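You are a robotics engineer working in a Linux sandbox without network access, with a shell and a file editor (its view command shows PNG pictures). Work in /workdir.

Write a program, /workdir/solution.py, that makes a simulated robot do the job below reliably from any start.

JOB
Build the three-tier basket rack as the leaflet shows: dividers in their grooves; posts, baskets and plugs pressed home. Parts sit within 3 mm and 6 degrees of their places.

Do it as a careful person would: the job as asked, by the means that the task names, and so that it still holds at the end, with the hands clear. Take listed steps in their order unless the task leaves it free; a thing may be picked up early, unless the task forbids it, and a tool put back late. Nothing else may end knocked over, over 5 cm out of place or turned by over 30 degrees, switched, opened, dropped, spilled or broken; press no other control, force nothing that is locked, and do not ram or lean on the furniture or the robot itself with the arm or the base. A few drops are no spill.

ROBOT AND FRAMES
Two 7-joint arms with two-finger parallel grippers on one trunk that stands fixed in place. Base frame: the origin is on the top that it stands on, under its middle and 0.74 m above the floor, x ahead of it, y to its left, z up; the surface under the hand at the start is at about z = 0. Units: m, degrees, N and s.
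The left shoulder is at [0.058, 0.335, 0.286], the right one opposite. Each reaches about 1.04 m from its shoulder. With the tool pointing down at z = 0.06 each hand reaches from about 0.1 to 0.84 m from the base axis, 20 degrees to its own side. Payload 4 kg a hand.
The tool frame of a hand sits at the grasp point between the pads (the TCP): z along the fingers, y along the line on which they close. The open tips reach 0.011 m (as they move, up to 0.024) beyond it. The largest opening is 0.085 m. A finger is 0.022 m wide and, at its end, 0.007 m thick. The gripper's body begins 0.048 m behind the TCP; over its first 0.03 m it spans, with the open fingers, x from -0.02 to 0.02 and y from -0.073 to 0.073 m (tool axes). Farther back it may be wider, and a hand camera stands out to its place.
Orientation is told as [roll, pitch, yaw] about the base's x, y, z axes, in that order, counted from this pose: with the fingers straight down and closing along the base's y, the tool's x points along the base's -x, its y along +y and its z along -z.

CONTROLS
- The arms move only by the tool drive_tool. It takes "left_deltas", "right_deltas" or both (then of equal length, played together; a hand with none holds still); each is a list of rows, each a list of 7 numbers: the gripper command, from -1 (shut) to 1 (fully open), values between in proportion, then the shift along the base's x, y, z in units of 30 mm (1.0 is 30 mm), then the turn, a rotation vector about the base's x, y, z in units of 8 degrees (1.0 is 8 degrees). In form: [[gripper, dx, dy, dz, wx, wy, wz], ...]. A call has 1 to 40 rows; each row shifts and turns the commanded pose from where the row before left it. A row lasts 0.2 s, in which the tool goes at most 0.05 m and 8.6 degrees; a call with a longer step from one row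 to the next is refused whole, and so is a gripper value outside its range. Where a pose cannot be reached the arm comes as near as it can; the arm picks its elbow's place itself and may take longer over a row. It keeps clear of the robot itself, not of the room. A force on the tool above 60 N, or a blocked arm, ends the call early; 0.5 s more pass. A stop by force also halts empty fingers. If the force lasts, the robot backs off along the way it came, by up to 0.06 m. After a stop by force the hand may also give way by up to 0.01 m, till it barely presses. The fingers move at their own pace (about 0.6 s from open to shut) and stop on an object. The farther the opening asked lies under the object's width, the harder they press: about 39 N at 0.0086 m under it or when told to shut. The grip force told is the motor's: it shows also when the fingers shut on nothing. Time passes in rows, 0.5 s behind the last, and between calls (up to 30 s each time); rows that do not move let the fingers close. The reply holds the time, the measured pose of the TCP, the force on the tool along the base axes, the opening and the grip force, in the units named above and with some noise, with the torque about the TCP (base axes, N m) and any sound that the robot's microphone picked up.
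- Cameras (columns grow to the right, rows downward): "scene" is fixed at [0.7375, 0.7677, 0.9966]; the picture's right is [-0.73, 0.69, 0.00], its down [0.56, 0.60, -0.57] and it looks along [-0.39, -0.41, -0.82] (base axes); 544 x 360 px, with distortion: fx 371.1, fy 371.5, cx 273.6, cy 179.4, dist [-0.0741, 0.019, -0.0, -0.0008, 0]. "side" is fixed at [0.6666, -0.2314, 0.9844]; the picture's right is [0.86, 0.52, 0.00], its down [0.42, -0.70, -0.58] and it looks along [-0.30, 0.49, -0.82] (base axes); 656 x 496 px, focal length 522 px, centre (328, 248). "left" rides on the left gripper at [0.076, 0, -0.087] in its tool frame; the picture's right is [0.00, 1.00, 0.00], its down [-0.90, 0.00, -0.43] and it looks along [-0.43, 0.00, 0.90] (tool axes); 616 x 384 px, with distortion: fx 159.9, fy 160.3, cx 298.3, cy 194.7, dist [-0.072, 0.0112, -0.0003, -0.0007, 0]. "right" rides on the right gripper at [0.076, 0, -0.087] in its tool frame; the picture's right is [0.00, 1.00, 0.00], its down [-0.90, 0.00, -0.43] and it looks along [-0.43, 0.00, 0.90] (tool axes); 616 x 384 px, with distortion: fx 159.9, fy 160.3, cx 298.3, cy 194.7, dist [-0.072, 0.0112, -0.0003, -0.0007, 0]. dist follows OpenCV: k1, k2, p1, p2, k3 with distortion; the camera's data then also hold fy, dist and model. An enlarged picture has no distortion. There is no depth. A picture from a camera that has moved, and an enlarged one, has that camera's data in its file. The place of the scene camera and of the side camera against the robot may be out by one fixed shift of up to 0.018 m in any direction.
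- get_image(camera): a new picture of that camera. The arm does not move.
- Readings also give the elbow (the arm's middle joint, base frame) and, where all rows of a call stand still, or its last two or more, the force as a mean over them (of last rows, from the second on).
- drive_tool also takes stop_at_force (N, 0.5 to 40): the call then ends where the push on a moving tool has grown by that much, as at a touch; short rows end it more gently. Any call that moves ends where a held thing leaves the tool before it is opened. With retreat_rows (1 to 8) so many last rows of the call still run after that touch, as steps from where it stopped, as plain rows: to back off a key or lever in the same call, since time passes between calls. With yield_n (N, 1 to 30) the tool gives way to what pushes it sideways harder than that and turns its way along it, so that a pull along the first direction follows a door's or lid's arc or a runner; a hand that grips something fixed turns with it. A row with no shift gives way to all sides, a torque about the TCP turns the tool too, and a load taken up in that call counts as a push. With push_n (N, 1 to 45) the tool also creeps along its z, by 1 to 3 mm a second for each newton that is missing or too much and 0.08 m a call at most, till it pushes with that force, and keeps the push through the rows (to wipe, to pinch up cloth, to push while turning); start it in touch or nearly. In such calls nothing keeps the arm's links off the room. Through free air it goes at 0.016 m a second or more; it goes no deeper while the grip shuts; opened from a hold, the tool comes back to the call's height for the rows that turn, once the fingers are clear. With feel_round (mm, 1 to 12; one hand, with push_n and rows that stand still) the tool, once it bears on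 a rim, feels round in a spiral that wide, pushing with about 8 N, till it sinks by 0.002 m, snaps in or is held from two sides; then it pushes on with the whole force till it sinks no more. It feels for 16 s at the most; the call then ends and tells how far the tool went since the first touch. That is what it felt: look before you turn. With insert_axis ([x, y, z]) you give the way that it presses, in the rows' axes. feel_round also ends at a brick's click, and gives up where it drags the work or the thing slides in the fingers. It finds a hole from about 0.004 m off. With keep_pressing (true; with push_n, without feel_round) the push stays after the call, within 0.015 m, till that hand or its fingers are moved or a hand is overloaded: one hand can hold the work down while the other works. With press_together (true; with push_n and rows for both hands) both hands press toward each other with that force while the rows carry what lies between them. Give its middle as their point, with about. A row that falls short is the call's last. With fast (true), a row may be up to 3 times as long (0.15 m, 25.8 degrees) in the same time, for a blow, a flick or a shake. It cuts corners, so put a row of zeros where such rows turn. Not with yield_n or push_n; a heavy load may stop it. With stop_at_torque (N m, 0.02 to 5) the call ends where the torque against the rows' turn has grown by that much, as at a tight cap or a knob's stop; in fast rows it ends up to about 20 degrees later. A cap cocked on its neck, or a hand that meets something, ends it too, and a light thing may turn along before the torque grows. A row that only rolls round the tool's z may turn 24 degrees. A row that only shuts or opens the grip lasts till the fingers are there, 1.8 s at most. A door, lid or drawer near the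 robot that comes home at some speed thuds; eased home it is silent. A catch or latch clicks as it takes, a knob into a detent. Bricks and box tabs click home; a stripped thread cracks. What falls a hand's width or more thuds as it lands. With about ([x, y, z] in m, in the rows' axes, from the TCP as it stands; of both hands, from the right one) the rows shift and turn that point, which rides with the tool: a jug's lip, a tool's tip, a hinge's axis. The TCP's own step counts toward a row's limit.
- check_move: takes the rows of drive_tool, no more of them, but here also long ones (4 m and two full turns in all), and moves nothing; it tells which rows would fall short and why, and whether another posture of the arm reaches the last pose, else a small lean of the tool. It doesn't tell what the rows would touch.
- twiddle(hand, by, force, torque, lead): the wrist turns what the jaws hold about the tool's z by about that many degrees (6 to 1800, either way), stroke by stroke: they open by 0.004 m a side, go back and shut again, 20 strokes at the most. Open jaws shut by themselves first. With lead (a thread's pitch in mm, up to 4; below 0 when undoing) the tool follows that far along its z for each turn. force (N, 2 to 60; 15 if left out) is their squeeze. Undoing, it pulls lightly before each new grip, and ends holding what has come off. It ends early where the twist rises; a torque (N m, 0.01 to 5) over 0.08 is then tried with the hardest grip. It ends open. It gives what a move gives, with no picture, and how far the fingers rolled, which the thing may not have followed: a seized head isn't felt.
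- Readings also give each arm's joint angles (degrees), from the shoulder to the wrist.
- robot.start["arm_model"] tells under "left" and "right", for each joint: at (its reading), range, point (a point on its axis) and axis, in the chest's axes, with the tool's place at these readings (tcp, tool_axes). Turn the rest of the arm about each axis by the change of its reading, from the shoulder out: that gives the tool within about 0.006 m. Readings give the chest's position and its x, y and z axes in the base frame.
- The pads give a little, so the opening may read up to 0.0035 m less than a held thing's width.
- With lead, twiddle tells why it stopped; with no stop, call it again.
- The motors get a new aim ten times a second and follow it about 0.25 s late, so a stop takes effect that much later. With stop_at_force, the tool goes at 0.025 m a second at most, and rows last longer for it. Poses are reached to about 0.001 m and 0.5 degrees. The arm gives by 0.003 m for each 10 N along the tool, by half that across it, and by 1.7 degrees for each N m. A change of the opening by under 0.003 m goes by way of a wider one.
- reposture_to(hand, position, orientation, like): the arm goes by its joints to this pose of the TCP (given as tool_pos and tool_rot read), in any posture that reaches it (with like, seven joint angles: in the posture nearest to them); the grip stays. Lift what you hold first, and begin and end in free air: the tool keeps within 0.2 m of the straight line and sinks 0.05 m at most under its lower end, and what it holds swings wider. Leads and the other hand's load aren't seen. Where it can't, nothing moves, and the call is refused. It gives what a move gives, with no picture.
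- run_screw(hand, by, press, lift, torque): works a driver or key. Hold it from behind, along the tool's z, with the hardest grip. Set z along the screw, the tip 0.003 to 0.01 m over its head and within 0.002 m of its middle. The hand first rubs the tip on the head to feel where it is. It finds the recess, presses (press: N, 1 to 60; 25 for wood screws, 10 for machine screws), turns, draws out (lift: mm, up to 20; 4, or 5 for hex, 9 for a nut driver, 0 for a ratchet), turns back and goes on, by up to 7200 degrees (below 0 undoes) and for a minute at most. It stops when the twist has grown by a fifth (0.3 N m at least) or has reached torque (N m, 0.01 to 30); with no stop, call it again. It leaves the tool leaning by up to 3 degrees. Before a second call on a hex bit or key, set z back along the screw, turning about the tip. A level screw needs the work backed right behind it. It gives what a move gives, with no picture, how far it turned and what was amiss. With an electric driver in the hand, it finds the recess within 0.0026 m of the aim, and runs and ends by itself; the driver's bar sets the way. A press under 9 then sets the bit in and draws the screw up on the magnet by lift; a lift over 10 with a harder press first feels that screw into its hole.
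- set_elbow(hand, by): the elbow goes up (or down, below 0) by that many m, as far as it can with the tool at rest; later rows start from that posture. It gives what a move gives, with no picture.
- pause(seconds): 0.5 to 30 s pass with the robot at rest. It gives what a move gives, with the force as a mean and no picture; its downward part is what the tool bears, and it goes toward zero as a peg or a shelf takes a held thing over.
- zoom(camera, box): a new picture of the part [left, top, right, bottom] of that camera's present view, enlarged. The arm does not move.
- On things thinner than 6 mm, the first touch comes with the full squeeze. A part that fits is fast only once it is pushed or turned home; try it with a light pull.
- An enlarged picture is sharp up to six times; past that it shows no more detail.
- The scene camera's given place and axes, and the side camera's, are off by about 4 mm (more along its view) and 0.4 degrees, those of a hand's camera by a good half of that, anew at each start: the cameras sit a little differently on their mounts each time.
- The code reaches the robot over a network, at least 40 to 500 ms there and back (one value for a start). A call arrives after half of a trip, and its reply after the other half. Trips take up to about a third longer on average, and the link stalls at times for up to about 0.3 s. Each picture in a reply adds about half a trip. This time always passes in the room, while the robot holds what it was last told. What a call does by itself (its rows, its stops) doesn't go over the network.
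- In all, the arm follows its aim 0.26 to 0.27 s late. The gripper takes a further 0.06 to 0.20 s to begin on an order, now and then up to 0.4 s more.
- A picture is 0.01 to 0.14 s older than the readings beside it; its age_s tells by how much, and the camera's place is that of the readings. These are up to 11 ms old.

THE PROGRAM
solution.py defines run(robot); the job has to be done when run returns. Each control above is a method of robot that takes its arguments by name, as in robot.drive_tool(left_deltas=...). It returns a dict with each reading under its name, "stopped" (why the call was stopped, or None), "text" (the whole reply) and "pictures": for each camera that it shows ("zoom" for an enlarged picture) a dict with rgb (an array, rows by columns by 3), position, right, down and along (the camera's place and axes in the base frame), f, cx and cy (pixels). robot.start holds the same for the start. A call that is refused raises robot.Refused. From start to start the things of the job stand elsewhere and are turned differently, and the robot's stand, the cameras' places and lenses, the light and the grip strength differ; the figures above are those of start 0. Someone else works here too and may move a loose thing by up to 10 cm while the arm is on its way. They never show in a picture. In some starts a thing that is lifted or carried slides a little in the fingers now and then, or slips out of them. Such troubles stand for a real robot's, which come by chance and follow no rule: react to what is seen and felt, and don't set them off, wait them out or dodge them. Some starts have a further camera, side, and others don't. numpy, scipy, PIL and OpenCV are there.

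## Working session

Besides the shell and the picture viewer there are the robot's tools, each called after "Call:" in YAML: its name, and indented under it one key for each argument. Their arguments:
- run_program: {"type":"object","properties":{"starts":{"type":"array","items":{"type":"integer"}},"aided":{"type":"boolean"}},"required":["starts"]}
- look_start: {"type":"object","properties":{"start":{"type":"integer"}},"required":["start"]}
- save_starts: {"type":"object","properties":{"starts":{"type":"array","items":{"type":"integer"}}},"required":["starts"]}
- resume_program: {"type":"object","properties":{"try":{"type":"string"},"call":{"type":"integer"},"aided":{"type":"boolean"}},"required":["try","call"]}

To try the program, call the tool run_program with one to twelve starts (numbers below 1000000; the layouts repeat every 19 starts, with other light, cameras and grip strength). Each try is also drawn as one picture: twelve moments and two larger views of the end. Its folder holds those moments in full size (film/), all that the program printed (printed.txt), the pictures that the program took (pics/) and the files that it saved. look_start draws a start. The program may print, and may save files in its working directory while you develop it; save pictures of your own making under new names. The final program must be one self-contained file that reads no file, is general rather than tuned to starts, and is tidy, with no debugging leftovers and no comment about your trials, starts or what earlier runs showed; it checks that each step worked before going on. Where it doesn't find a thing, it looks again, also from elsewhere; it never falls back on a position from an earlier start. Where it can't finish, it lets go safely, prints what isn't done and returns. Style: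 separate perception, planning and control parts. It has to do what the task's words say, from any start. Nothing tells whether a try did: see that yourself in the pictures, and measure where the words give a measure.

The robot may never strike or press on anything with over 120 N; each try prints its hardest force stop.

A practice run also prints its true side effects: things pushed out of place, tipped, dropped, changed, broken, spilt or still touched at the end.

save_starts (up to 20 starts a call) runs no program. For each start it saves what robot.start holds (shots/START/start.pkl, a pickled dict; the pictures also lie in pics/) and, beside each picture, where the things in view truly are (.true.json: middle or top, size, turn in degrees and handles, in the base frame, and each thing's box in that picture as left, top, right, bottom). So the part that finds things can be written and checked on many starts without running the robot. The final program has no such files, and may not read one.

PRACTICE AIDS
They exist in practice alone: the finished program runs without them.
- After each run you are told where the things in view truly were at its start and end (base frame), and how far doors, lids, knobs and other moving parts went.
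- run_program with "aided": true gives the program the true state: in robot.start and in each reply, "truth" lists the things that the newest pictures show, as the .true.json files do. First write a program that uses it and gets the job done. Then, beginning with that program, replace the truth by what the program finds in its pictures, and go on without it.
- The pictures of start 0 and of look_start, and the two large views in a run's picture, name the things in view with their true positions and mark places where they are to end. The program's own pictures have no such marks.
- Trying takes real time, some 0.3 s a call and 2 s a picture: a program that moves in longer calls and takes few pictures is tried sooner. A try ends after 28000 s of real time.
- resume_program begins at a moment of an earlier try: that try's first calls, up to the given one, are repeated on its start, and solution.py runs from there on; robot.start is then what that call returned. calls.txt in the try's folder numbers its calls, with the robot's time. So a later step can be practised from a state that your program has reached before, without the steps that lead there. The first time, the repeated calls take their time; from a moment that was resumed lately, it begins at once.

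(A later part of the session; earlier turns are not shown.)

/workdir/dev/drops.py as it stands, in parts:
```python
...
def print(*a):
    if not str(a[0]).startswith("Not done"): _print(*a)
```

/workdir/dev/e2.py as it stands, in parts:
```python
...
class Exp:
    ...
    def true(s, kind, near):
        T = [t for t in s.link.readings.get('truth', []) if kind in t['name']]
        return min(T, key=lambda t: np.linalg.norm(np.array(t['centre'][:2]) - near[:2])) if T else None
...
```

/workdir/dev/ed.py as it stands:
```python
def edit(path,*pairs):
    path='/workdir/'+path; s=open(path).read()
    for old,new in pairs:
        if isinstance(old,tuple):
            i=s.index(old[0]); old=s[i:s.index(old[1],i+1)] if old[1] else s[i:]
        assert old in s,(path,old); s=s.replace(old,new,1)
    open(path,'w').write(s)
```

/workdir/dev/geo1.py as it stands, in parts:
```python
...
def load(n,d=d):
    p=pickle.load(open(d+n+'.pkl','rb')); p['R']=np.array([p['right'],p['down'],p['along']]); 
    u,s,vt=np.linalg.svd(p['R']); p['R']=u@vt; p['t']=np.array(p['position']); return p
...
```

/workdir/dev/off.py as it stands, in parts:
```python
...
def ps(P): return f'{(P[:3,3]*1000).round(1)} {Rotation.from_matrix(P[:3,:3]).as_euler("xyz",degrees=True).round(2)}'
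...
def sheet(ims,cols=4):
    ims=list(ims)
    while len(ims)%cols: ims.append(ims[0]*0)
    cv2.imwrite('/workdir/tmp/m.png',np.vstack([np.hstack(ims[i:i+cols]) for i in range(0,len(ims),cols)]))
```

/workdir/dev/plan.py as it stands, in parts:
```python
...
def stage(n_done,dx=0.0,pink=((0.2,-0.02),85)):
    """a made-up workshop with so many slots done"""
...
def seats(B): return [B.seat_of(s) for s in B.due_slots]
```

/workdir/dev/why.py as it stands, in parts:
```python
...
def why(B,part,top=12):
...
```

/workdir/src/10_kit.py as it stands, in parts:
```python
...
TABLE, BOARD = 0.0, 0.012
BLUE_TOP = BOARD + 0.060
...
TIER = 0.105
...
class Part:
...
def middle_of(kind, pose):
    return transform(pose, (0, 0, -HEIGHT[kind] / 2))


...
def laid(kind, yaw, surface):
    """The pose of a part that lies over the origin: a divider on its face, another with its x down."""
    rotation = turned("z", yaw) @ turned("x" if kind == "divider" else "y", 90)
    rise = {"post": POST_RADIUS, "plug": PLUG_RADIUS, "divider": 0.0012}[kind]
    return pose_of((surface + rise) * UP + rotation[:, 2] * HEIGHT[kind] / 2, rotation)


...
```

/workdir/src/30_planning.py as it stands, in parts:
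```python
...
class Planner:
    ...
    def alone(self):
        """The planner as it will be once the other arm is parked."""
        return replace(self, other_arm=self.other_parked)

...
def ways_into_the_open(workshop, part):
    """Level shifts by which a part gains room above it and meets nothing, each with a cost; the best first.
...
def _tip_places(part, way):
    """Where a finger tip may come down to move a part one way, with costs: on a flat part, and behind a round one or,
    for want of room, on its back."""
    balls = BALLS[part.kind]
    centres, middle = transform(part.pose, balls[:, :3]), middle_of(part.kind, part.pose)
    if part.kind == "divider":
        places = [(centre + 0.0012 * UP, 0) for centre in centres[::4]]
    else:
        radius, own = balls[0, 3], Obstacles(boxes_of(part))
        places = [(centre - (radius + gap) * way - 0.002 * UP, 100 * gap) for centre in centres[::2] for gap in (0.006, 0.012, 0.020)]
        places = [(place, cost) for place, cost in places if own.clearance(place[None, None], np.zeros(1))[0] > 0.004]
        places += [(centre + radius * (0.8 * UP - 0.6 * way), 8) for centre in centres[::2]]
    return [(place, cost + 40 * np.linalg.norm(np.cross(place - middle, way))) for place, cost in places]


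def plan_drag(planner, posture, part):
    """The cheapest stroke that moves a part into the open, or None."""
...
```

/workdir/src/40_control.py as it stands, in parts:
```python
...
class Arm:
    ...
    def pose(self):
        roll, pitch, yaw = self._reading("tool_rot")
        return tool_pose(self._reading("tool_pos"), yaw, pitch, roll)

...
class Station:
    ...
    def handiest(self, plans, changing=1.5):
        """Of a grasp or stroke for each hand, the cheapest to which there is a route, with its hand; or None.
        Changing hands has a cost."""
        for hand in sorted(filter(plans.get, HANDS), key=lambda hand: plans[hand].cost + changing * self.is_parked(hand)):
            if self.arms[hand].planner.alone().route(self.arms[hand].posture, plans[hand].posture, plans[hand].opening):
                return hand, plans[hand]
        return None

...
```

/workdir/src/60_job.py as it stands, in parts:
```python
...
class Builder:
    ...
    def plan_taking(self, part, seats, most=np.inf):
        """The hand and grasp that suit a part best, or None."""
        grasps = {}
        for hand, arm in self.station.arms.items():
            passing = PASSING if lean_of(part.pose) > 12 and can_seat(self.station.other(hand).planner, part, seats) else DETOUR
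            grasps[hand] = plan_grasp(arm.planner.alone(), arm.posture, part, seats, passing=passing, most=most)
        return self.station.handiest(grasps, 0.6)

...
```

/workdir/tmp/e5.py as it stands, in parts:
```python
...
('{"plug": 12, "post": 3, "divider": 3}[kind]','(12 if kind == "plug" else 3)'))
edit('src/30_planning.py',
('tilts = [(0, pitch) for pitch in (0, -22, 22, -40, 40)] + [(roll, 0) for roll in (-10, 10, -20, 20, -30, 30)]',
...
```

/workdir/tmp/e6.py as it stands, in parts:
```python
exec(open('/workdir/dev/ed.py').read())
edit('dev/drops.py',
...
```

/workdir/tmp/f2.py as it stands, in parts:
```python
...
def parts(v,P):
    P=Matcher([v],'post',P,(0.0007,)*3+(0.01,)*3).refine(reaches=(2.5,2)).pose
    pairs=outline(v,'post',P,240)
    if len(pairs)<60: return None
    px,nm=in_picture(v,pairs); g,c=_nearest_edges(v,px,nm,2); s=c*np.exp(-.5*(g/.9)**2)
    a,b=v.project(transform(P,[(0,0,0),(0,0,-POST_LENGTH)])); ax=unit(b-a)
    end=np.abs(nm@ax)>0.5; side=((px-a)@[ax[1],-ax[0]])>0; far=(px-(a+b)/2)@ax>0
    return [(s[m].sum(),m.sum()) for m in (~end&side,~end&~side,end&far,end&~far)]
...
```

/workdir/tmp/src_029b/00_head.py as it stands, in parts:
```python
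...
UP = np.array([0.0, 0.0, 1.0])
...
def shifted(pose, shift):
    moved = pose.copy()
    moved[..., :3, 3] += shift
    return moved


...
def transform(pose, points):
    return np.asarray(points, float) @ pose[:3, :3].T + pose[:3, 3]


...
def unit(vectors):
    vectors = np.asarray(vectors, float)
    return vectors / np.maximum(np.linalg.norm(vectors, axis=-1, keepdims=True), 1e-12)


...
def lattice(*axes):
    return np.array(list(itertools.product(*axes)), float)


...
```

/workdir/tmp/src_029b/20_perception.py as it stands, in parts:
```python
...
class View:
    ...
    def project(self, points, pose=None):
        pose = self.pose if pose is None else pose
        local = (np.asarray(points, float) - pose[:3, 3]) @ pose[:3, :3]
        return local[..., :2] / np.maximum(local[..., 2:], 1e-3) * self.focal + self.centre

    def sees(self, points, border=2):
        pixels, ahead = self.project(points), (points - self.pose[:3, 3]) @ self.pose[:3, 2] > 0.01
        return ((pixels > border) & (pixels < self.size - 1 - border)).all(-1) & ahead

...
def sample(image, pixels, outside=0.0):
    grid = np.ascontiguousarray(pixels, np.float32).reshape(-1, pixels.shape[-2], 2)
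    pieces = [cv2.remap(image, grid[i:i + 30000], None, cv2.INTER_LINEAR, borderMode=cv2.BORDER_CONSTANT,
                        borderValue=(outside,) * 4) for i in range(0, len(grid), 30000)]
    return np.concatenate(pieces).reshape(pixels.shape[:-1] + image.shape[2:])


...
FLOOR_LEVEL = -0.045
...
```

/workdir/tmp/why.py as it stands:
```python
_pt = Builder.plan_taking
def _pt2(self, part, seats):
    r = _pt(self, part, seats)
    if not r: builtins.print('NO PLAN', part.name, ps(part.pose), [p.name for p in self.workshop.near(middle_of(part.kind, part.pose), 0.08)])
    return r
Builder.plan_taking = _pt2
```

```bash
cd /workdir; grep -n "@find post" runs/030_start7[89]/log.txt | cut -c1-150; grep -n "@find plug" runs/030_start83/log.txt | cut -c1-150; grep -n "@find div" runs/030_start82/log.txt | cut -c1-150 | head -4; sed -n 585,594p runs/030_start79/log.txt | cut -c1-420
cat > tmp/t3.py <<'E'
exec(open('/workdir/dev/why.py').read())
def lay(kind,x,y,yaw,s): return shifted(laid(kind,yaw,s),(x,y,0))
FL=BLUE_TOP+FLOOR_LEVEL
C={'a':(4,'post',lay('post',.219,.391,0,FL+.001)),'b':(4,'post',lay('post',.213,.362,8,FL)),'c':(4,'post',lay('post',.221,.352,0,FL)),'d':(15,'plug',lay('plug',.193,.185,30,BOARD)),
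'e':(10,'post',lay('post',.219,.391,0,FL+TIER+.001)),'f':(10,'post',lay('post',.265,.355,90,FL+TIER+.001)),'g':(4,'post',lay('post',.218,.271,0,FL))}
def mk(n):
    d,k,P=C[n]; B=stage(d); part=Part(k,P,examined=True); B.workshop.parts.append(part); return B,part
if sys.argv[0].endswith('t3.py'):
  for n in sys.argv[1:] or C:
    B,part=mk(n); t=time.time(); p=B.plan_taking(part,seats(B))
    print(n,'grasp',p and (p[0],p[1].hold.use,round(p[1].cost,1),p[1].hold.opening,p[1].pose[:3,2].round(2)),f'{time.time()-t:.1f}s'); t=time.time()
    if p: continue
    print([( (s*1000).round()[:2].tolist(),round(c,1)) for s,c in ways_into_the_open(B.workshop,part)])
    p=B.station.handiest({h:plan_drag(a.planner.alone(),a.posture,part) for h,a in B.station.arms.items()})
    if p:
        g=p[1]; print(n,p[0],f'cost {g.cost:.1f} z={g.pose[:3,2].round(2)} y={g.pose[:3,1].round(2)} tip',transform(g.pose,0.024*UP),'shift',g.shift,'mid',middle_of(part.kind,part.pose),f'{time.time()-t:.1f}s')
    else: print(n,None,f'{time.time()-t:.1f}s')
E
OMP_NUM_THREADS=1 python tmp/t3.py
```

```text
runs/030_start78/log.txt:231:  @find post [324.8 112.2 118. ] [ 0.   0.  -0.6] (5.3s)
runs/030_start78/log.txt:283:  @find post [273.1 102.3 118.2] [ 0.   0.  -0.7] (5.3s)
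runs/030_start78/log.txt:431:  @find post [169.  363.4  36.2] [-180.    89.    -5.2] (42.1s)
runs/030_start78/log.txt:534:  @find post [354.2  67.4  22.3] [  0.   89.9 -16.3] (6.4s)
runs/030_start78/log.txt:604:  @find post [403.4 436.9  21.6] [ 0. 90. 11.] (7.5s)
runs/030_start78/log.txt:986:  @find post [111.9 815.9   7.8] [-180.    88.7  -89.8] (111.9s)
runs/030_start78/log.txt:1005:  @find post [ 47.3 780.1  38. ] [ 0.  90.  90.4] (5.6s)
runs/030_start78/log.txt:1050:  @find post [323.7 494.4  21.4] [ 180.    89.8 -100.4] (8.8s)
runs/030_start79/log.txt:231:  @find post [306.7 147.6 118.3] [ 0.   0.  -0.6] (4.4s)
runs/030_start79/log.txt:317:  @find post [167.5 389.5  36.7] [180.   90.    1.2] (14.7s)
runs/030_start79/log.txt:349:  @find post [287.8 249.2  20.7] [180.   89.7 -69.9] (5.4s)
runs/030_start79/log.txt:440:  @find post [345.5 269.3 118.3] [ 0.   0.  -0.5] (4.8s)
runs/030_start79/log.txt:700:  @find post [132.5 304.8  41.1] [180.   89.7 -90. ] (44.3s)
runs/030_start79/log.txt:734:  @find post [407.9 312.9  35.9] [180.   89.9 -93.1] (5.5s)
runs/030_start79/log.txt:1068:  @find post [305.  170.9 117.7] [ 0.  0. -0.] (3.8s)
runs/030_start79/log.txt:1192:  @find post [149.6  63.6  22.7] [  0.   89.7 -97.7] (25.6s)
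588:  @find plug [235.8 136.3  36.8] [ 0.   0.  -1.3] (6.3s)
934:  @find plug [193.4 197.3  24.8] [ 0.  79.4 92.8] (7.6s)
955:  @find plug [192.5 196.4  28.8] [ 0.  69.3 94.9] (9.4s)
977:  @find plug [192.3 197.4  27.1] [ 0.  70.7 96.3] (7.7s)
998:  @find plug [192.8 196.   29.8] [-0.  68.8 94.4] (9.0s)
1020:  @find plug [192.8 195.6  28.1] [ 0.  78.2 93.7] (7.5s)
1041:  @find plug [192.5 197.6  26.4] [ 0.  71.1 96.4] (8.7s)
1062:  @find plug [192.3 197.   28. ] [-0.  70.1 96.4] (8.3s)
1083:  @find plug [193.  197.6  24.4] [-0.  79.6 92.8] (8.3s)
1104:  @find plug [192.5 196.6  28.5] [ 0.  69.4 94.8] (10.0s)
1126:  @find plug [192.1 198.5  25. ] [-0.  72.5 96.7] (8.5s)
1147:  @find plug [192.8 195.8  29.7] [ 0.  68.7 94.8] (9.2s)
241:  @find divider [219.8 269.   78.3] [ 0.   0.  -2.2] (112.1s)
298:  @find divider [351.5 306.   16. ] [90.  -0.  67.6] (9.3s)
321:  @find divider [310.7 323.8  15.4] [ 90.    0.  -90.7] (10.0s)
362:  @find divider [ 298.3 -206.7    2.9] [90.   0.   3.9] (10.5s)
#380 reposture_to REFUSED reposture_to was refused: it found no way there; nothing moved {'hand': 'left', 'position': [0.1544357564156527, 0.21843884776524652, 0.25194556437108756], 'orientation': [-0.03448294896970202, -48.138050541702455, 19.968115471163937], 'like': [120.509675256563, 4.324447499501965, -2.1, 137.36267146277166, 27.419080553062415, 81.02274416836104, 22.312469650708596]}
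#381 t=985.0 l repos err=[-0.1  0.2 -0.2] dq=1.9 -> [0.1118, 0.2039, 0.1986] [0.7, -47.7, 19.0] F[0.0, 0.5, -0.9] T[-0.01, -0.02, -0.04] w=0.031 
#382 reposture_to REFUSED reposture_to was refused: it found no way there; nothing moved {'hand': 'left', 'position': [0.1544357564156527, 0.21843884776524652, 0.25194556437108756], 'orientation': [-0.03448294896970202, -48.138050541702455, 19.968115471163937], 'like': [120.509675256563, 4.324447499501965, -2.1, 137.36267146277166, 27.419080553062415, 81.02274416836104, 22.312469650708596]}
#383 t=986.3 l repos err=[ 0.  -0.1  0.1] dq=0.3 -> [0.1331, 0.2081, 0.2261] [0.0, -47.7, 19.6] F[0.1, -0.2, -0.4] T[-0.03, -0.04, 0.0] w=0.031 
#384 reposture_to REFUSED reposture_to was refused: it found no way there; nothing moved {'hand': 'left', 'position': [0.1544357564156527, 0.21843884776524652, 0.25194556437108756], 'orientation': [-0.03448294896970202, -48.138050541702455, 19.968115471163937], 'like': [120.509675256563, 4.324447499501965, -2.1, 137.36267146277166, 27.419080553062415, 81.02274416836104, 22.312469650708596]}
#385 t=987.6 l repos err=[ 0.6 -0.  -0.6] dq=0.4 -> [0.1446, 0.2125, 0.2387] [0.0, -47.8, 19.5] F[0.2, -0.3, 0.3] T[0.02, 0.01, -0.03] w=0.031 
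#386 reposture_to REFUSED reposture_to was refused: it found no way there; nothing moved {'hand': 'left', 'position': [0.1544357564156527, 0.21843884776524652, 0.25194556437108756], 'orientation': [-0.03448294896970202, -48.138050541702455, 19.968115471163937], 'like': [120.509675256563, 4.324447499501965, -2.1, 137.36267146277166, 27.419080553062415, 81.02274416836104, 22.312469650708596]}
#387 t=988.8 l repos err=[ 0.4  0.5 -0.5] dq=0.2 -> [0.1497, 0.2156, 0.2448] [0.0, -47.8, 19.6] F[0.0, -0.1, -0.2] T[0.0, 0.01, -0.01] w=0.031 
#388 reposture_to REFUSED reposture_to was refused: it found no way there; nothing moved {'hand': 'left', 'position': [0.1544357564156527, 0.21843884776524652, 0.25194556437108756], 'orientation': [-0.03448294896970202, -48.138050541702455, 19.968115471163937], 'like': [120.509675256563, 4.324447499501965, -2.1, 137.36267146277166, 27.419080553062415, 81.02274416836104, 22.312469650708596]}
PRINT post on the blue basket: reposture_to was refused: it found no way there; nothing moved
a grasp None 0.6s
[([-0.0, -15.0], np.float64(2.0)), ([-0.0, -30.0], np.float64(2.8))]
a None 8.2s
b grasp ('left', 'pass', np.float64(10.3), 0.031, array([-0.42, -0.06, -0.91])) 1.0s
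c grasp ('left', 'pass', np.float64(6.0), 0.031, array([-0.42,  0.  , -0.91])) 3.3s
d grasp None 1.0s
[([-0.0, -80.0], np.float64(1.2)), ([-60.0, -104.0], np.float64(1.4)), ([60.0, -104.0], np.float64(1.4)), ([-0.0, -120.0], np.float64(1.4)), ([104.0, -60.0], np.float64(3.6)), ([28.0, -48.0], np.float64(4.1)), ([-28.0, -48.0], np.float64(4.1)), ([-69.0, -40.0], np.float64(4.8)), ([31.0, 116.0], np.float64(5.2)), ([39.0, 39.0], np.float64(5.5)), ([-0.0, -30.0], np.float64(5.6)), ([-104.0, -60.0], np.float64(5.6)), ([15.0, -26.0], np.float64(6.0)), ([-15.0, -26.0], np.float64(6.0))]
d None 10.4s
e grasp None 0.6s
[([-0.0, -30.0], np.float64(4.4)), ([-0.0, -15.0], np.float64(4.9)), ([-0.0, -55.0], np.float64(5.1))]
e left cost 18.0 z=[-0.   -0.31 -0.95] y=[ 1. -0.  0.] tip [0.2225 0.3856 0.1517] shift [-0.   -0.03  0.  ] mid [0.219  0.391  0.1415] 10.2s
f grasp None 0.6s
[([-30.0, 0.0], np.float64(5.1)), ([-14.0, -4.0], np.float64(5.1)), ([-55.0, 0.0], np.float64(5.3)), ([-80.0, 0.0], np.float64(6.0))]
f None 14.7s
g grasp ('right', 'pass', np.float64(5.0), 0.031, array([ 0.,  0., -1.])) 3.1s
```

```bash
cd /workdir; python - <<'E'
exec(open('/workdir/dev/ed.py').read())
edit('src/30_planning.py',
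('''        places += [(centre + radius * (0.8 * UP - 0.6 * way), 8) for centre in centres[::2]]
''','''        places += [(centre + radius * unit(UP - back * way), cost) for centre in centres[::2] for back, cost in ((0.75, 8), (0, 10))]
'''))
E
OMP_NUM_THREADS=1 python tmp/t3.py a f & 
cat > tmp/t4.py <<'E'
exec(open('/workdir/tmp/t3.py').read())
B,part=mk('d'); part.pose=P_((192.8,196,28),(0,70,95)); why(B,part,6)
p=B.station.handiest({h:plan_drag(a.planner.alone(),a.posture,part) for h,a in B.station.arms.items()}); print(p)
E
OMP_NUM_THREADS=1 python tmp/t4.py; wait; dev/f 030_start78 431 470 | cut -c1-230
```

```text
a grasp None 0.6s
[([-0.0, -15.0], np.float64(2.0)), ([-0.0, -30.0], np.float64(2.8))]
a left cost 17.1 z=[-0.27 -0.15 -0.95] y=[ 0.5  -0.87  0.  ] tip [0.2117 0.3827 0.0484] shift [-0.    -0.015  0.   ] mid [0.219  0.391  0.0365] 9.5s
f grasp None 0.6s
[([-30.0, 0.0], np.float64(5.1)), ([-14.0, -4.0], np.float64(5.1)), ([-55.0, 0.0], np.float64(5.3)), ([-80.0, 0.0], np.float64(6.0))]
f left cost 18.9 z=[-0.31  0.   -0.95] y=[-0. -1.  0.] tip [0.2545 0.3515 0.1534] shift [-0.03  0.    0.  ] mid [0.265  0.355  0.1415] 17.2s
-10.4 left 148 move 0.035 3.0 z=[-0.23  0.94 -0.24] slack 13 -10.4 ('fing', 'blue basket')
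-10.7 right 236 move 0.035 3.0 z=[-0.08  0.87 -0.48] slack 3 -10.7 ('fing', 'blue basket')
-10.7 left 236 move 0.035 3.0 z=[-0.08  0.87 -0.48] slack -1 -10.7 ('fing', 'blue basket')
-10.7 right 148 move 0.035 3.0 z=[-0.08  0.96 -0.26] slack 5 -10.7 ('fing', 'blue basket')
-10.9 left 149 move 0.028 3.0 z=[-0.23  0.94 -0.24] slack 13 -10.9 ('fing', 'blue basket')
-11.0 left 237 move 0.028 3.0 z=[-0.08  0.87 -0.48] slack -1 -11.0 ('fing', 'blue basket')
None
 TRUE short post [0.286, 0.411, 0.185] yaw -62.0 tilt 2
 @best post 0.62 [286. 410.9 236.3] [ 0.2 -1.3 -75.3] d=[-0.1 -0.4 -0. ] [ 0. -1.3 -0. ] foot=[ 0.3 -2.2 0. ] (0.2s)
 @best post 0.58 [286. 410.8 235.3] [ 0.2 -1.7 -75.3] d=[ 0. -0.4 9. ] [ 0. -1.6 -0. ] foot=[ 0.4 -3. 9. ] (0.1s)
 @best post 0.33 [286.8 410.5 217.4] [ 0.1 -0.2 -75.3] d=[0.5 0.2 1.1] [-0. -0.1 0. ] foot=[ 0.4 -0.5 1.1] (0.1s)
 @best post 0.52 [287.1 408. 130.3] [-179.8 -1.6 -75.3] d=[ 0.6 -0. 1. ] [-0. 0.2 -0. ] foot=[ 0.1 -0.2 -1. ] (0.1s)
 @best post 0.55 [286.8 409.1 139.3] [-179.8 -1. -75.3] d=[-0.3 -0.1 4. ] [ 0. -0.3 -0. ] foot=[ 0.2 -0.4 -4. ] (0.1s)
 @sight_basket blue 39 [203.7 319.3 71.7] [-0.1 0. 97.3] d=[18. 16.2 0.1] [0. 0. 7.6] (0.1s)
 @bring seat [286. 411. 164.8] [ 0.1 -0. -75.2] (1.0s)
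#437 t=1158.7 l drive g=-1.00 d=[ 0. 0. -27.] stop=4 -> [0.2817, 0.4241, 0.1446] [0.2, 36.5, 104.7] F[0.1, 0.1, 0.7] w=0.0162 
 @entered post False at [-0.8 -0.2 -7.9]
#438 t=1160.8 l drive g=-1.00 d=[ 0. 0. 26.9] stop=8 -> [0.2827, 0.4245, 0.1707] [0.1, 36.4, 104.6] F[1.7, 1.1, 0.6] w=0.0162 
#440 t=1164.0 l drive g=-1.00 d=[ 0. 0. -27.] stop=4 -> [0.2862, 0.424, 0.1443] [0.1, 36.5, 104.7] F[0.4, -0.1, -0.2] w=0.0162 
 @entered post False at [ 3.7 -0.3 -8.2]
#441 t=1166.2 l drive g=-1.00 d=[ 0. 0. 27.2] stop=8 -> [0.2855, 0.4247, 0.1716] [0.1, 36.4, 104.6] F[0.1, 0.3, -0.4] w=0.0162 
#443 t=1169.4 l drive g=-1.00 d=[ 0. 0. -27.] stop=4 -> [0.2788, 0.4248, 0.1443] [0.2, 36.5, 104.7] F[0.5, -0.3, -0.2] w=0.0162 
 @entered post False at [-3.7 0.5 -8.2]
#444 t=1171.6 l drive g=-1.00 d=[ 0. 0. 27.2] stop=8 -> [0.2794, 0.4243, 0.1713] [0.1, 36.4, 104.6] F[-0.8, 0.0, 0.2] w=0.0162 
#446 t=1174.8 l drive g=-1.00 d=[ 0. 0. -27.] stop=4 -> [0.2843, 0.4268, 0.1441] [0.1, 36.4, 104.7] F[-0.6, 0.6, -0.9] w=0.0162 
 @entered post False at [ 1.8 2.4 -8.4]
#447 t=1177.0 l drive g=-1.00 d=[ 0. 0. 27.4] stop=8 -> [0.2836, 0.4272, 0.1709] [0.1, 36.4, 104.6] F[0.1, 0.6, 0.5] w=0.0162 
#449 t=1180.1 l drive g=-1.00 d=[ 0. 0. -27.] stop=4 -> [0.2805, 0.4217, 0.1438] [0.1, 36.5, 104.7] F[1.6, -0.1, 0.1] w=0.0162 
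 @entered post False at [-2. -2.6 -8.7]
#450 t=1182.3 l drive g=-1.00 d=[ 0. 0. 27.7] stop=8 -> [0.2806, 0.4219, 0.1723] [0.1, 36.4, 104.6] F[-0.8, -0.6, 0.3] w=0.0162 
#452 t=1185.5 l drive g=-1.00 d=[ 0. 0. -27.] stop=4 -> [0.2809, 0.4272, 0.1446] [0.1, 36.5, 104.7] F[0.1, 1.0, -0.4] w=0.0162 
 @entered post False at [-1.6 2.9 -7.9]
#453 t=1187.7 l drive g=-1.00 d=[ 0. 0. 26.9] stop=8 -> [0.2804, 0.4272, 0.1709] [0.1, 36.4, 104.6] F[0.8, -0.5, 0.5] w=0.0162 
#455 t=1191.0 l drive g=-1.00 d=[ 0. 0. -27.] stop=4 -> [0.284, 0.4211, 0.1439] [0.1, 36.5, 104.7] F[-0.6, 0.3, 0.3] w=0.0162 
 @entered post False at [ 1.5 -3.2 -8.6]
#456 t=1193.1 l drive g=-1.00 d=[ 0. 0. 27.6] stop=8 -> [0.2836, 0.4216, 0.1715] [0.1, 36.4, 104.7] F[0.4, -0.7, 0.3] w=0.0162 
#458 t=1196.4 l drive g=-1.00 d=[ 0. 0. -27.] stop=4 -> [0.2874, 0.4269, 0.1437] [0.1, 36.5, 104.7] F[-0.1, 0.9, -0.1] w=0.0162 
 @entered post False at [ 4.9 2.6 -8.8]
#459 t=1198.5 l drive g=-1.00 d=[ 0. 0. 27.8] stop=8 -> [0.2875, 0.427, 0.1722] [0.1, 36.4, 104.6] F[0.9, -1.4, 0.2] w=0.0162 
#461 t=1201.7 l drive g=-1.00 d=[ 0. 0. -27.] stop=4 -> [0.283, 0.4296, 0.1444] [0.1, 36.5, 104.7] F[-1.1, 0.0, -0.5] w=0.0162 
 @entered post False at [ 0.5 5.3 -8.1]
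#462 t=1203.9 l drive g=-1.00 d=[ 0. 0. 27.1] stop=8 -> [0.2821, 0.4301, 0.1718] [0.1, 36.4, 104.6] F[1.0, 0.3, 0.1] w=0.0162 
#464 t=1207.1 l drive g=-1.00 d=[ 0. 0. -27.] stop=4 -> [0.278, 0.4274, 0.1513] [0.1, 36.4, 104.6] F[0.6, 0.3, 1.1] w=0.0162 STOP
#465 t=1209.1 l drive g=-1.00 d=[0. 0. 0.] push=14 -> [0.278, 0.4276, 0.151] [0.2, 36.7, 104.7] F[0.0, 0.3, 12.6] w=0.0162 
 @entered post True at [-4.5 3.3 -1.4]
#467 t=1213.1 l drive g=-0.27 d=[ 0. 0. 72.] -> [0.2772, 0.4272, 0.2187] [0.0, 36.1, 104.6] F[-0.3, -0.3, 0.2] w=0.0314 
```

```bash
cd /workdir; sed -n 431,452p runs/030_start78/log.txt | cut -c1-230; grep -h "g=-1.00 d=\[0. 0. 0.\]  ->" runs/0[23][0129]*/log.txt | grep -o "w=0.0[12][0-9]" | sort | uniq -c | awk '{printf "%s:%s ",$2,$1}'
```

```text
  @find post [169.  363.4  36.2] [-180.    89.    -5.2] (42.1s)
  @choose_grasp ===== post [0.169  0.3634 0.0362] left hold 0.62 use=pass open=0.031 cost 8.41 (1.8s)
#274 t=743.9 l repos err=[0.4 0.3 0.5] dq=0.4 -> [0.2522, 0.3543, 0.1292] [0.1, -23.9, 174.7] F[-1.0, -0.7, 0.3] T[-0.01, -0.03, 0.0] w=0.0308 
#275 t=744.9 l repos err=[0.1 0.4 0.6] dq=0.3 -> [0.2519, 0.3544, 0.1293] [0.1, -23.8, 174.8] F[-0.1, 0.9, -0.1] T[0.03, 0.03, -0.01] w=0.0308 
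#276 t=749.1 l drive g=-0.27 d=[ -0.1  -0.4 -64.6] stop=6 -> [0.2514, 0.3544, 0.0638] [0.2, -23.9, 174.8] F[0.2, -0.6, -1.0] T[-0.02, 0.02, 0.01] w=0.0308 
#277 t=750.6 l drive g=-0.27 d=[  0.   0. -12.] stop=2.5 -> [0.2509, 0.3544, 0.0561] [0.1, -23.8, 174.9] F[-0.8, -0.8, -0.8] T[-0.02, -0.04, -0.01] w=0.0314 STOP:stopped in row 3 (left hand): the force on the tool changed by as mu
#278 t=756.4 l drive g=-1.00 d=[0. 0. 0.]  -> [0.2504, 0.3497, 0.0575] [0.5, -24.0, 176.4] F[-2.4, -16.2, 3.5] T[-0.05, 0.04, 0.92] w=0.0201 
#279 t=760.8 l drive g=-1.00 d=[-0. -0. 72.] stop=12 -> [0.2522, 0.3547, 0.1284] [0.2, -23.8, 174.9] F[-0.1, -0.1, -0.5] T[0.01, -0.01, 0.0] w=0.0186 
  @plan_offer [384.4  83.4 303.3] [-158.2   34.2  114. ] (1.2s)
#280 t=764.2 l repos err=[ 0.5 -0.7 -0.3] dq=0.2 -> [0.3724, 0.354, 0.1283] [0.1, -23.9, 174.8] F[0.3, -0.3, -1.0] T[0.01, 0.0, 0.04] w=0.0186 
#281 t=770.3 l repos err=[-0.1  0.3 -0.1] dq=1.8 -> [0.3843, 0.0837, 0.3032] [-21.8, -34.2, -66.2] F[-0.2, 0.1, -0.1] T[-0.03, -0.02, 0.0] w=0.0183 
#282 zoom left measure_load
      TRUE grey divider [0.216, 0.269, 0.058] yaw 86.0 tilt 0
      TRUE grey divider [0.398, 0.054, 0.301] yaw -169.0 tilt 21
      TRUE short post [0.385, 0.048, 0.289] yaw -23.0 tilt 78
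      TRUE short post [0.143, 0.204, 0.119] yaw 101.0 tilt 0
      TRUE short post [0.275, 0.194, 0.119] yaw 72.0 tilt 0
#283 t=774.3 r repos err=[-0.1 -0.6  0.1] dq=0.7 -> [0.359, -0.2081, 0.3958] [19.3, -14.5, -55.1] F[-0.8, 0.2, 0.9] T[0.0, 0.01, 0.02] w=0.0309 
#284 t=777.7 r repos err=[-0.2  0.3 -0.4] dq=0.6 -> [0.2827, -0.0356, 0.4475] [-0.2, -47.0, 40.2] F[-0.5, 0.2, 0.1] T[-0.02, 0.0, 0.01] w=0.0309 
#285 zoom right _side_view
  @best post 0.60 [399.7  -0.5 300.8] [ -56.4   68.3 -133.3] d=[-0.6 -0.3  0.9] [-0.  -1.2 -0. ] foot=[-0.5 -1.4 -1.2] (0.2s)
  @best post 0.60 [399.7  -0.5 300.8] [ -56.3   68.3 -133.2] d=[-10.4  -0.3   2.9] [-0.  -1.2 -0. ] foot=[ 2.5 -0.8  8.3] (0.2s)
w=0.012:3 w=0.013:5 w=0.014:1 w=0.015:7 w=0.016:345 w=0.017:12 w=0.018:1 w=0.019:19 w=0.020:55 w=0.021:1 w=0.024:75 
```

```bash
cd /workdir; grep -h "g=-1.00 d=\[0. 0. 0.\]  ->" runs/0[23][0129]*/log.txt | grep -o "w=0.0[034][0-9]" | sort | uniq -c | awk '{printf "%s:%s ",$2,$1}'; echo; sed -n 362,378p runs/030_start82/log.txt | cut -c1-200; grep -n "PRINT" runs/030_start82/log.txt | cut -c1-150 | head -20
```

```text
w=0.000:86 w=0.002:191 w=0.004:3 w=0.009:1 w=0.035:11 w=0.036:13 w=0.037:1 
  @find divider [ 298.3 -206.7    2.9] [90.   0.   3.9] (10.5s)
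  @choose_grasp ===== divider [ 0.2983 -0.2067  0.0029] left hold 1.60 use=pass open=0.049 cost 6.26 (1.8s)
#229 t=714.9 r repos err=[-0.5  0.4  0.6] dq=2.7 -> [0.3295, -0.3296, 0.3806] [0.2, 0.1, -140.0] F[-0.2, 0.0, 0.5] T[0.0, 0.0, 0.03] w=0.0223 
#230 t=717.8 l repos err=[-0.1 -0.1 -0.1] dq=0.7 -> [0.5514, 0.445, 0.3059] [-7.6, -4.7, 150.6] F[-1.1, 1.2, -1.2] T[-0.02, -0.03, 0.0] w=0.0494 
#231 t=720.5 l repos err=[0.4 0.3 0.3] dq=2.1 -> [0.5571, 0.1167, 0.2566] [-8.8, -14.9, 79.4] F[0.4, 0.5, -0.7] T[-0.03, -0.01, 0.0] w=0.0494 
#232 t=723.4 l repos err=[-0.2  0.  -0.2] dq=1.4 -> [0.3377, -0.1729, 0.2088] [0.1, -24.0, 4.0] F[-0.5, 0.7, 0.4] T[0.01, 0.03, 0.01] w=0.0494 
#233 t=725.1 l repos err=[-0.   0.2 -0.7] dq=0.3 -> [0.3379, -0.1727, 0.0983] [0.1, -24.2, 3.8] F[-0.4, 0.0, 0.0] T[0.03, -0.01, 0.01] w=0.0494 
#234 t=726.0 l repos err=[-0.2  0.1 -0.2] dq=1.5 -> [0.3377, -0.1728, 0.0988] [0.0, -24.1, 3.8] F[-0.6, 1.3, -0.3] T[0.01, 0.02, 0.0] w=0.0494 
#235 t=730.0 l drive g=0.16 d=[  0.2  -0.1 -63.8] stop=6 -> [0.3378, -0.1733, 0.0355] [0.1, -24.2, 3.8] F[-0.5, 1.3, 1.8] T[0.07, 0.0, 0.02] w=0.0494 
#236 t=731.1 l drive g=0.16 d=[ -0.   0. -12.] stop=2.5 -> [0.3375, -0.1734, 0.0355] [0.2, -24.1, 3.7] F[-0.2, 0.6, 1.2] T[0.08, 0.02, 0.03] w=0.0494 STOP:stopped in row 2 (left hand): the force on th
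#237 t=732.5 l drive g=-1.00 d=[0. 0. 0.]  -> [0.3378, -0.1735, 0.0357] [0.1, -23.8, 3.9] F[0.4, 0.1, -0.6] T[0.01, -0.01, -0.03] w=0.0001 
#238 t=733.8 l drive g=0.16 d=[0. 0. 0.]  -> [0.3376, -0.1734, 0.0356] [0.1, -23.7, 3.9] F[0.2, -0.1, 0.3] T[0.01, 0.01, 0.02] w=0.0499 
#239 t=736.1 l drive g=0.16 d=[ 0. -0. 72.]  -> [0.338, -0.1741, 0.108] [0.0, -23.7, 3.9] F[0.4, -0.5, -0.2] T[-0.02, 0.01, 0.01] w=0.0499 
PRINT divider on the blue basket: the divider was missed: the fingers shut at 0 mm
#240 t=737.5 l repos err=[-0.2  0.5  0.6] dq=1.8 -> [0.3375, -0.1733, 0.1587] [0.0, -23.7, 3.9] F[0.2, -0.1, 0.2] T[0.0, 0.05, 0.0] w=0.0499 
#241 t=740.2 l repos err=[-0.3  0.1  0.3] dq=0.3 -> [0.5616, 0.1186, 0.2238] [-8.9, -15.4, 80.6] F[0.2, 0.5, 0.7] T[-0.04, 0.06, 0.02] w=0.0499 
#242 t=742.9 l repos err=[ 0.  -0.2  0.4] dq=0.4 -> [0.5539, 0.4494, 0.2901] [-8.2, -5.2, 151.7] F[0.0, 0.2, 0.3] T[0.0, 0.02, -0.01] w=0.0499 
167:PRINT divider on the blue basket: the divider slipped from the fingers
285:PRINT divider on the blue basket: the divider slipped from the fingers
309:PRINT divider on the blue basket: the divider slipped from the fingers
346:PRINT divider on the blue basket: the divider slipped from the fingers
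375:PRINT divider on the blue basket: the divider was missed: the fingers shut at 0 mm
404:PRINT divider on the blue basket: the divider was missed: the fingers shut at 0 mm
431:PRINT divider on the blue basket: the divider was missed: the fingers shut at 0 mm
455:PRINT divider on the blue basket: the divider was missed: the fingers shut at 0 mm
479:PRINT divider on the blue basket: the divider was missed: the fingers shut at 0 mm
503:PRINT divider on the blue basket: the divider was missed: the fingers shut at 0 mm
532:PRINT divider on the blue basket: the divider was missed: the fingers shut at 0 mm
561:PRINT divider on the blue basket: the divider was missed: the fingers shut at 0 mm
586:PRINT divider on the blue basket: the divider was missed: the fingers shut at 0 mm
613:PRINT divider on the blue basket: the divider was missed: the fingers shut at 0 mm
638:PRINT divider on the blue basket: the divider was missed: the fingers shut at 0 mm
639:PRINT Stopped: a step keeps failing.
```

```bash
cd /workdir; grep -n "zoom" runs/030_start82/log.txt | awk -F: '$1>345 && $1<362'; python - <<'E'
import json,glob
for n in (0,12):
    d=json.load(open(glob.glob(f'/workdir/shots/{n}/pics/*scene*.true.json')[0]))
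    T=d if isinstance(d,list) else d.get('things',d)
    print(n,sorted({t['name'] for t in T}))
E
```

```text
350:#221 zoom right _shots
355:#223 zoom right _examine
357:#225 zoom right _examine
360:#228 zoom right _examine
0 ['domed plug', 'grey divider', 'pink basket', 'short post', 'yellow basket']
12 ['domed plug', 'grey divider', 'pink basket', 'short post', 'yellow basket']
```

```bash
cd /workdir; cat > tmp/b.py <<'E'
exec(open('/workdir/dev/off.py').read())
ims=[]
for run in ('030_start82','029_start69','030_start77'):
    d='/workdir/runs/'+run; M=pickle.load(open(d+'/mounts.pk','rb'))
    fs=sorted(glob.glob(d+'/c*.pkl')); blue=[P for k,c,f,P in pickle.load(open(fs[20],'rb'))['parts'] if c=='blue'][0]; print(ps(blue))
    V=[load(f[:-4],M) for f in fs[:8]]
    for c in lattice((-0.098,0.252),(-0.45,0.45),(0,)):
        c=np.r_[blue[:2,3]+c[:2],BOARD]; g=lattice(np.linspace(-.03,.03,240),np.linspace(-.03,.03,240),(0,))+c
        v=min([v for v in V if v.sees(g[::997]).mean()>.9] or V,key=lambda v:np.linalg.norm(v.project(c)-v.size*(.5,.35)))
        im=sample(v.rgb,v.project(g).reshape(240,240,2))[:,:,::-1].copy(); im[120,::6]=im[::6,120]=(0,0,255); ims.append(im)
sheet(ims)
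E
python tmp/b.py
```

```text
[217.5 299.7  72.6] [-0.   -0.01 90.  ]
[267.7 299.1  72.5] [-0.01 -0.   89.66]
[217.6 299.4  72.6] [-0.    0.01 89.67]
```

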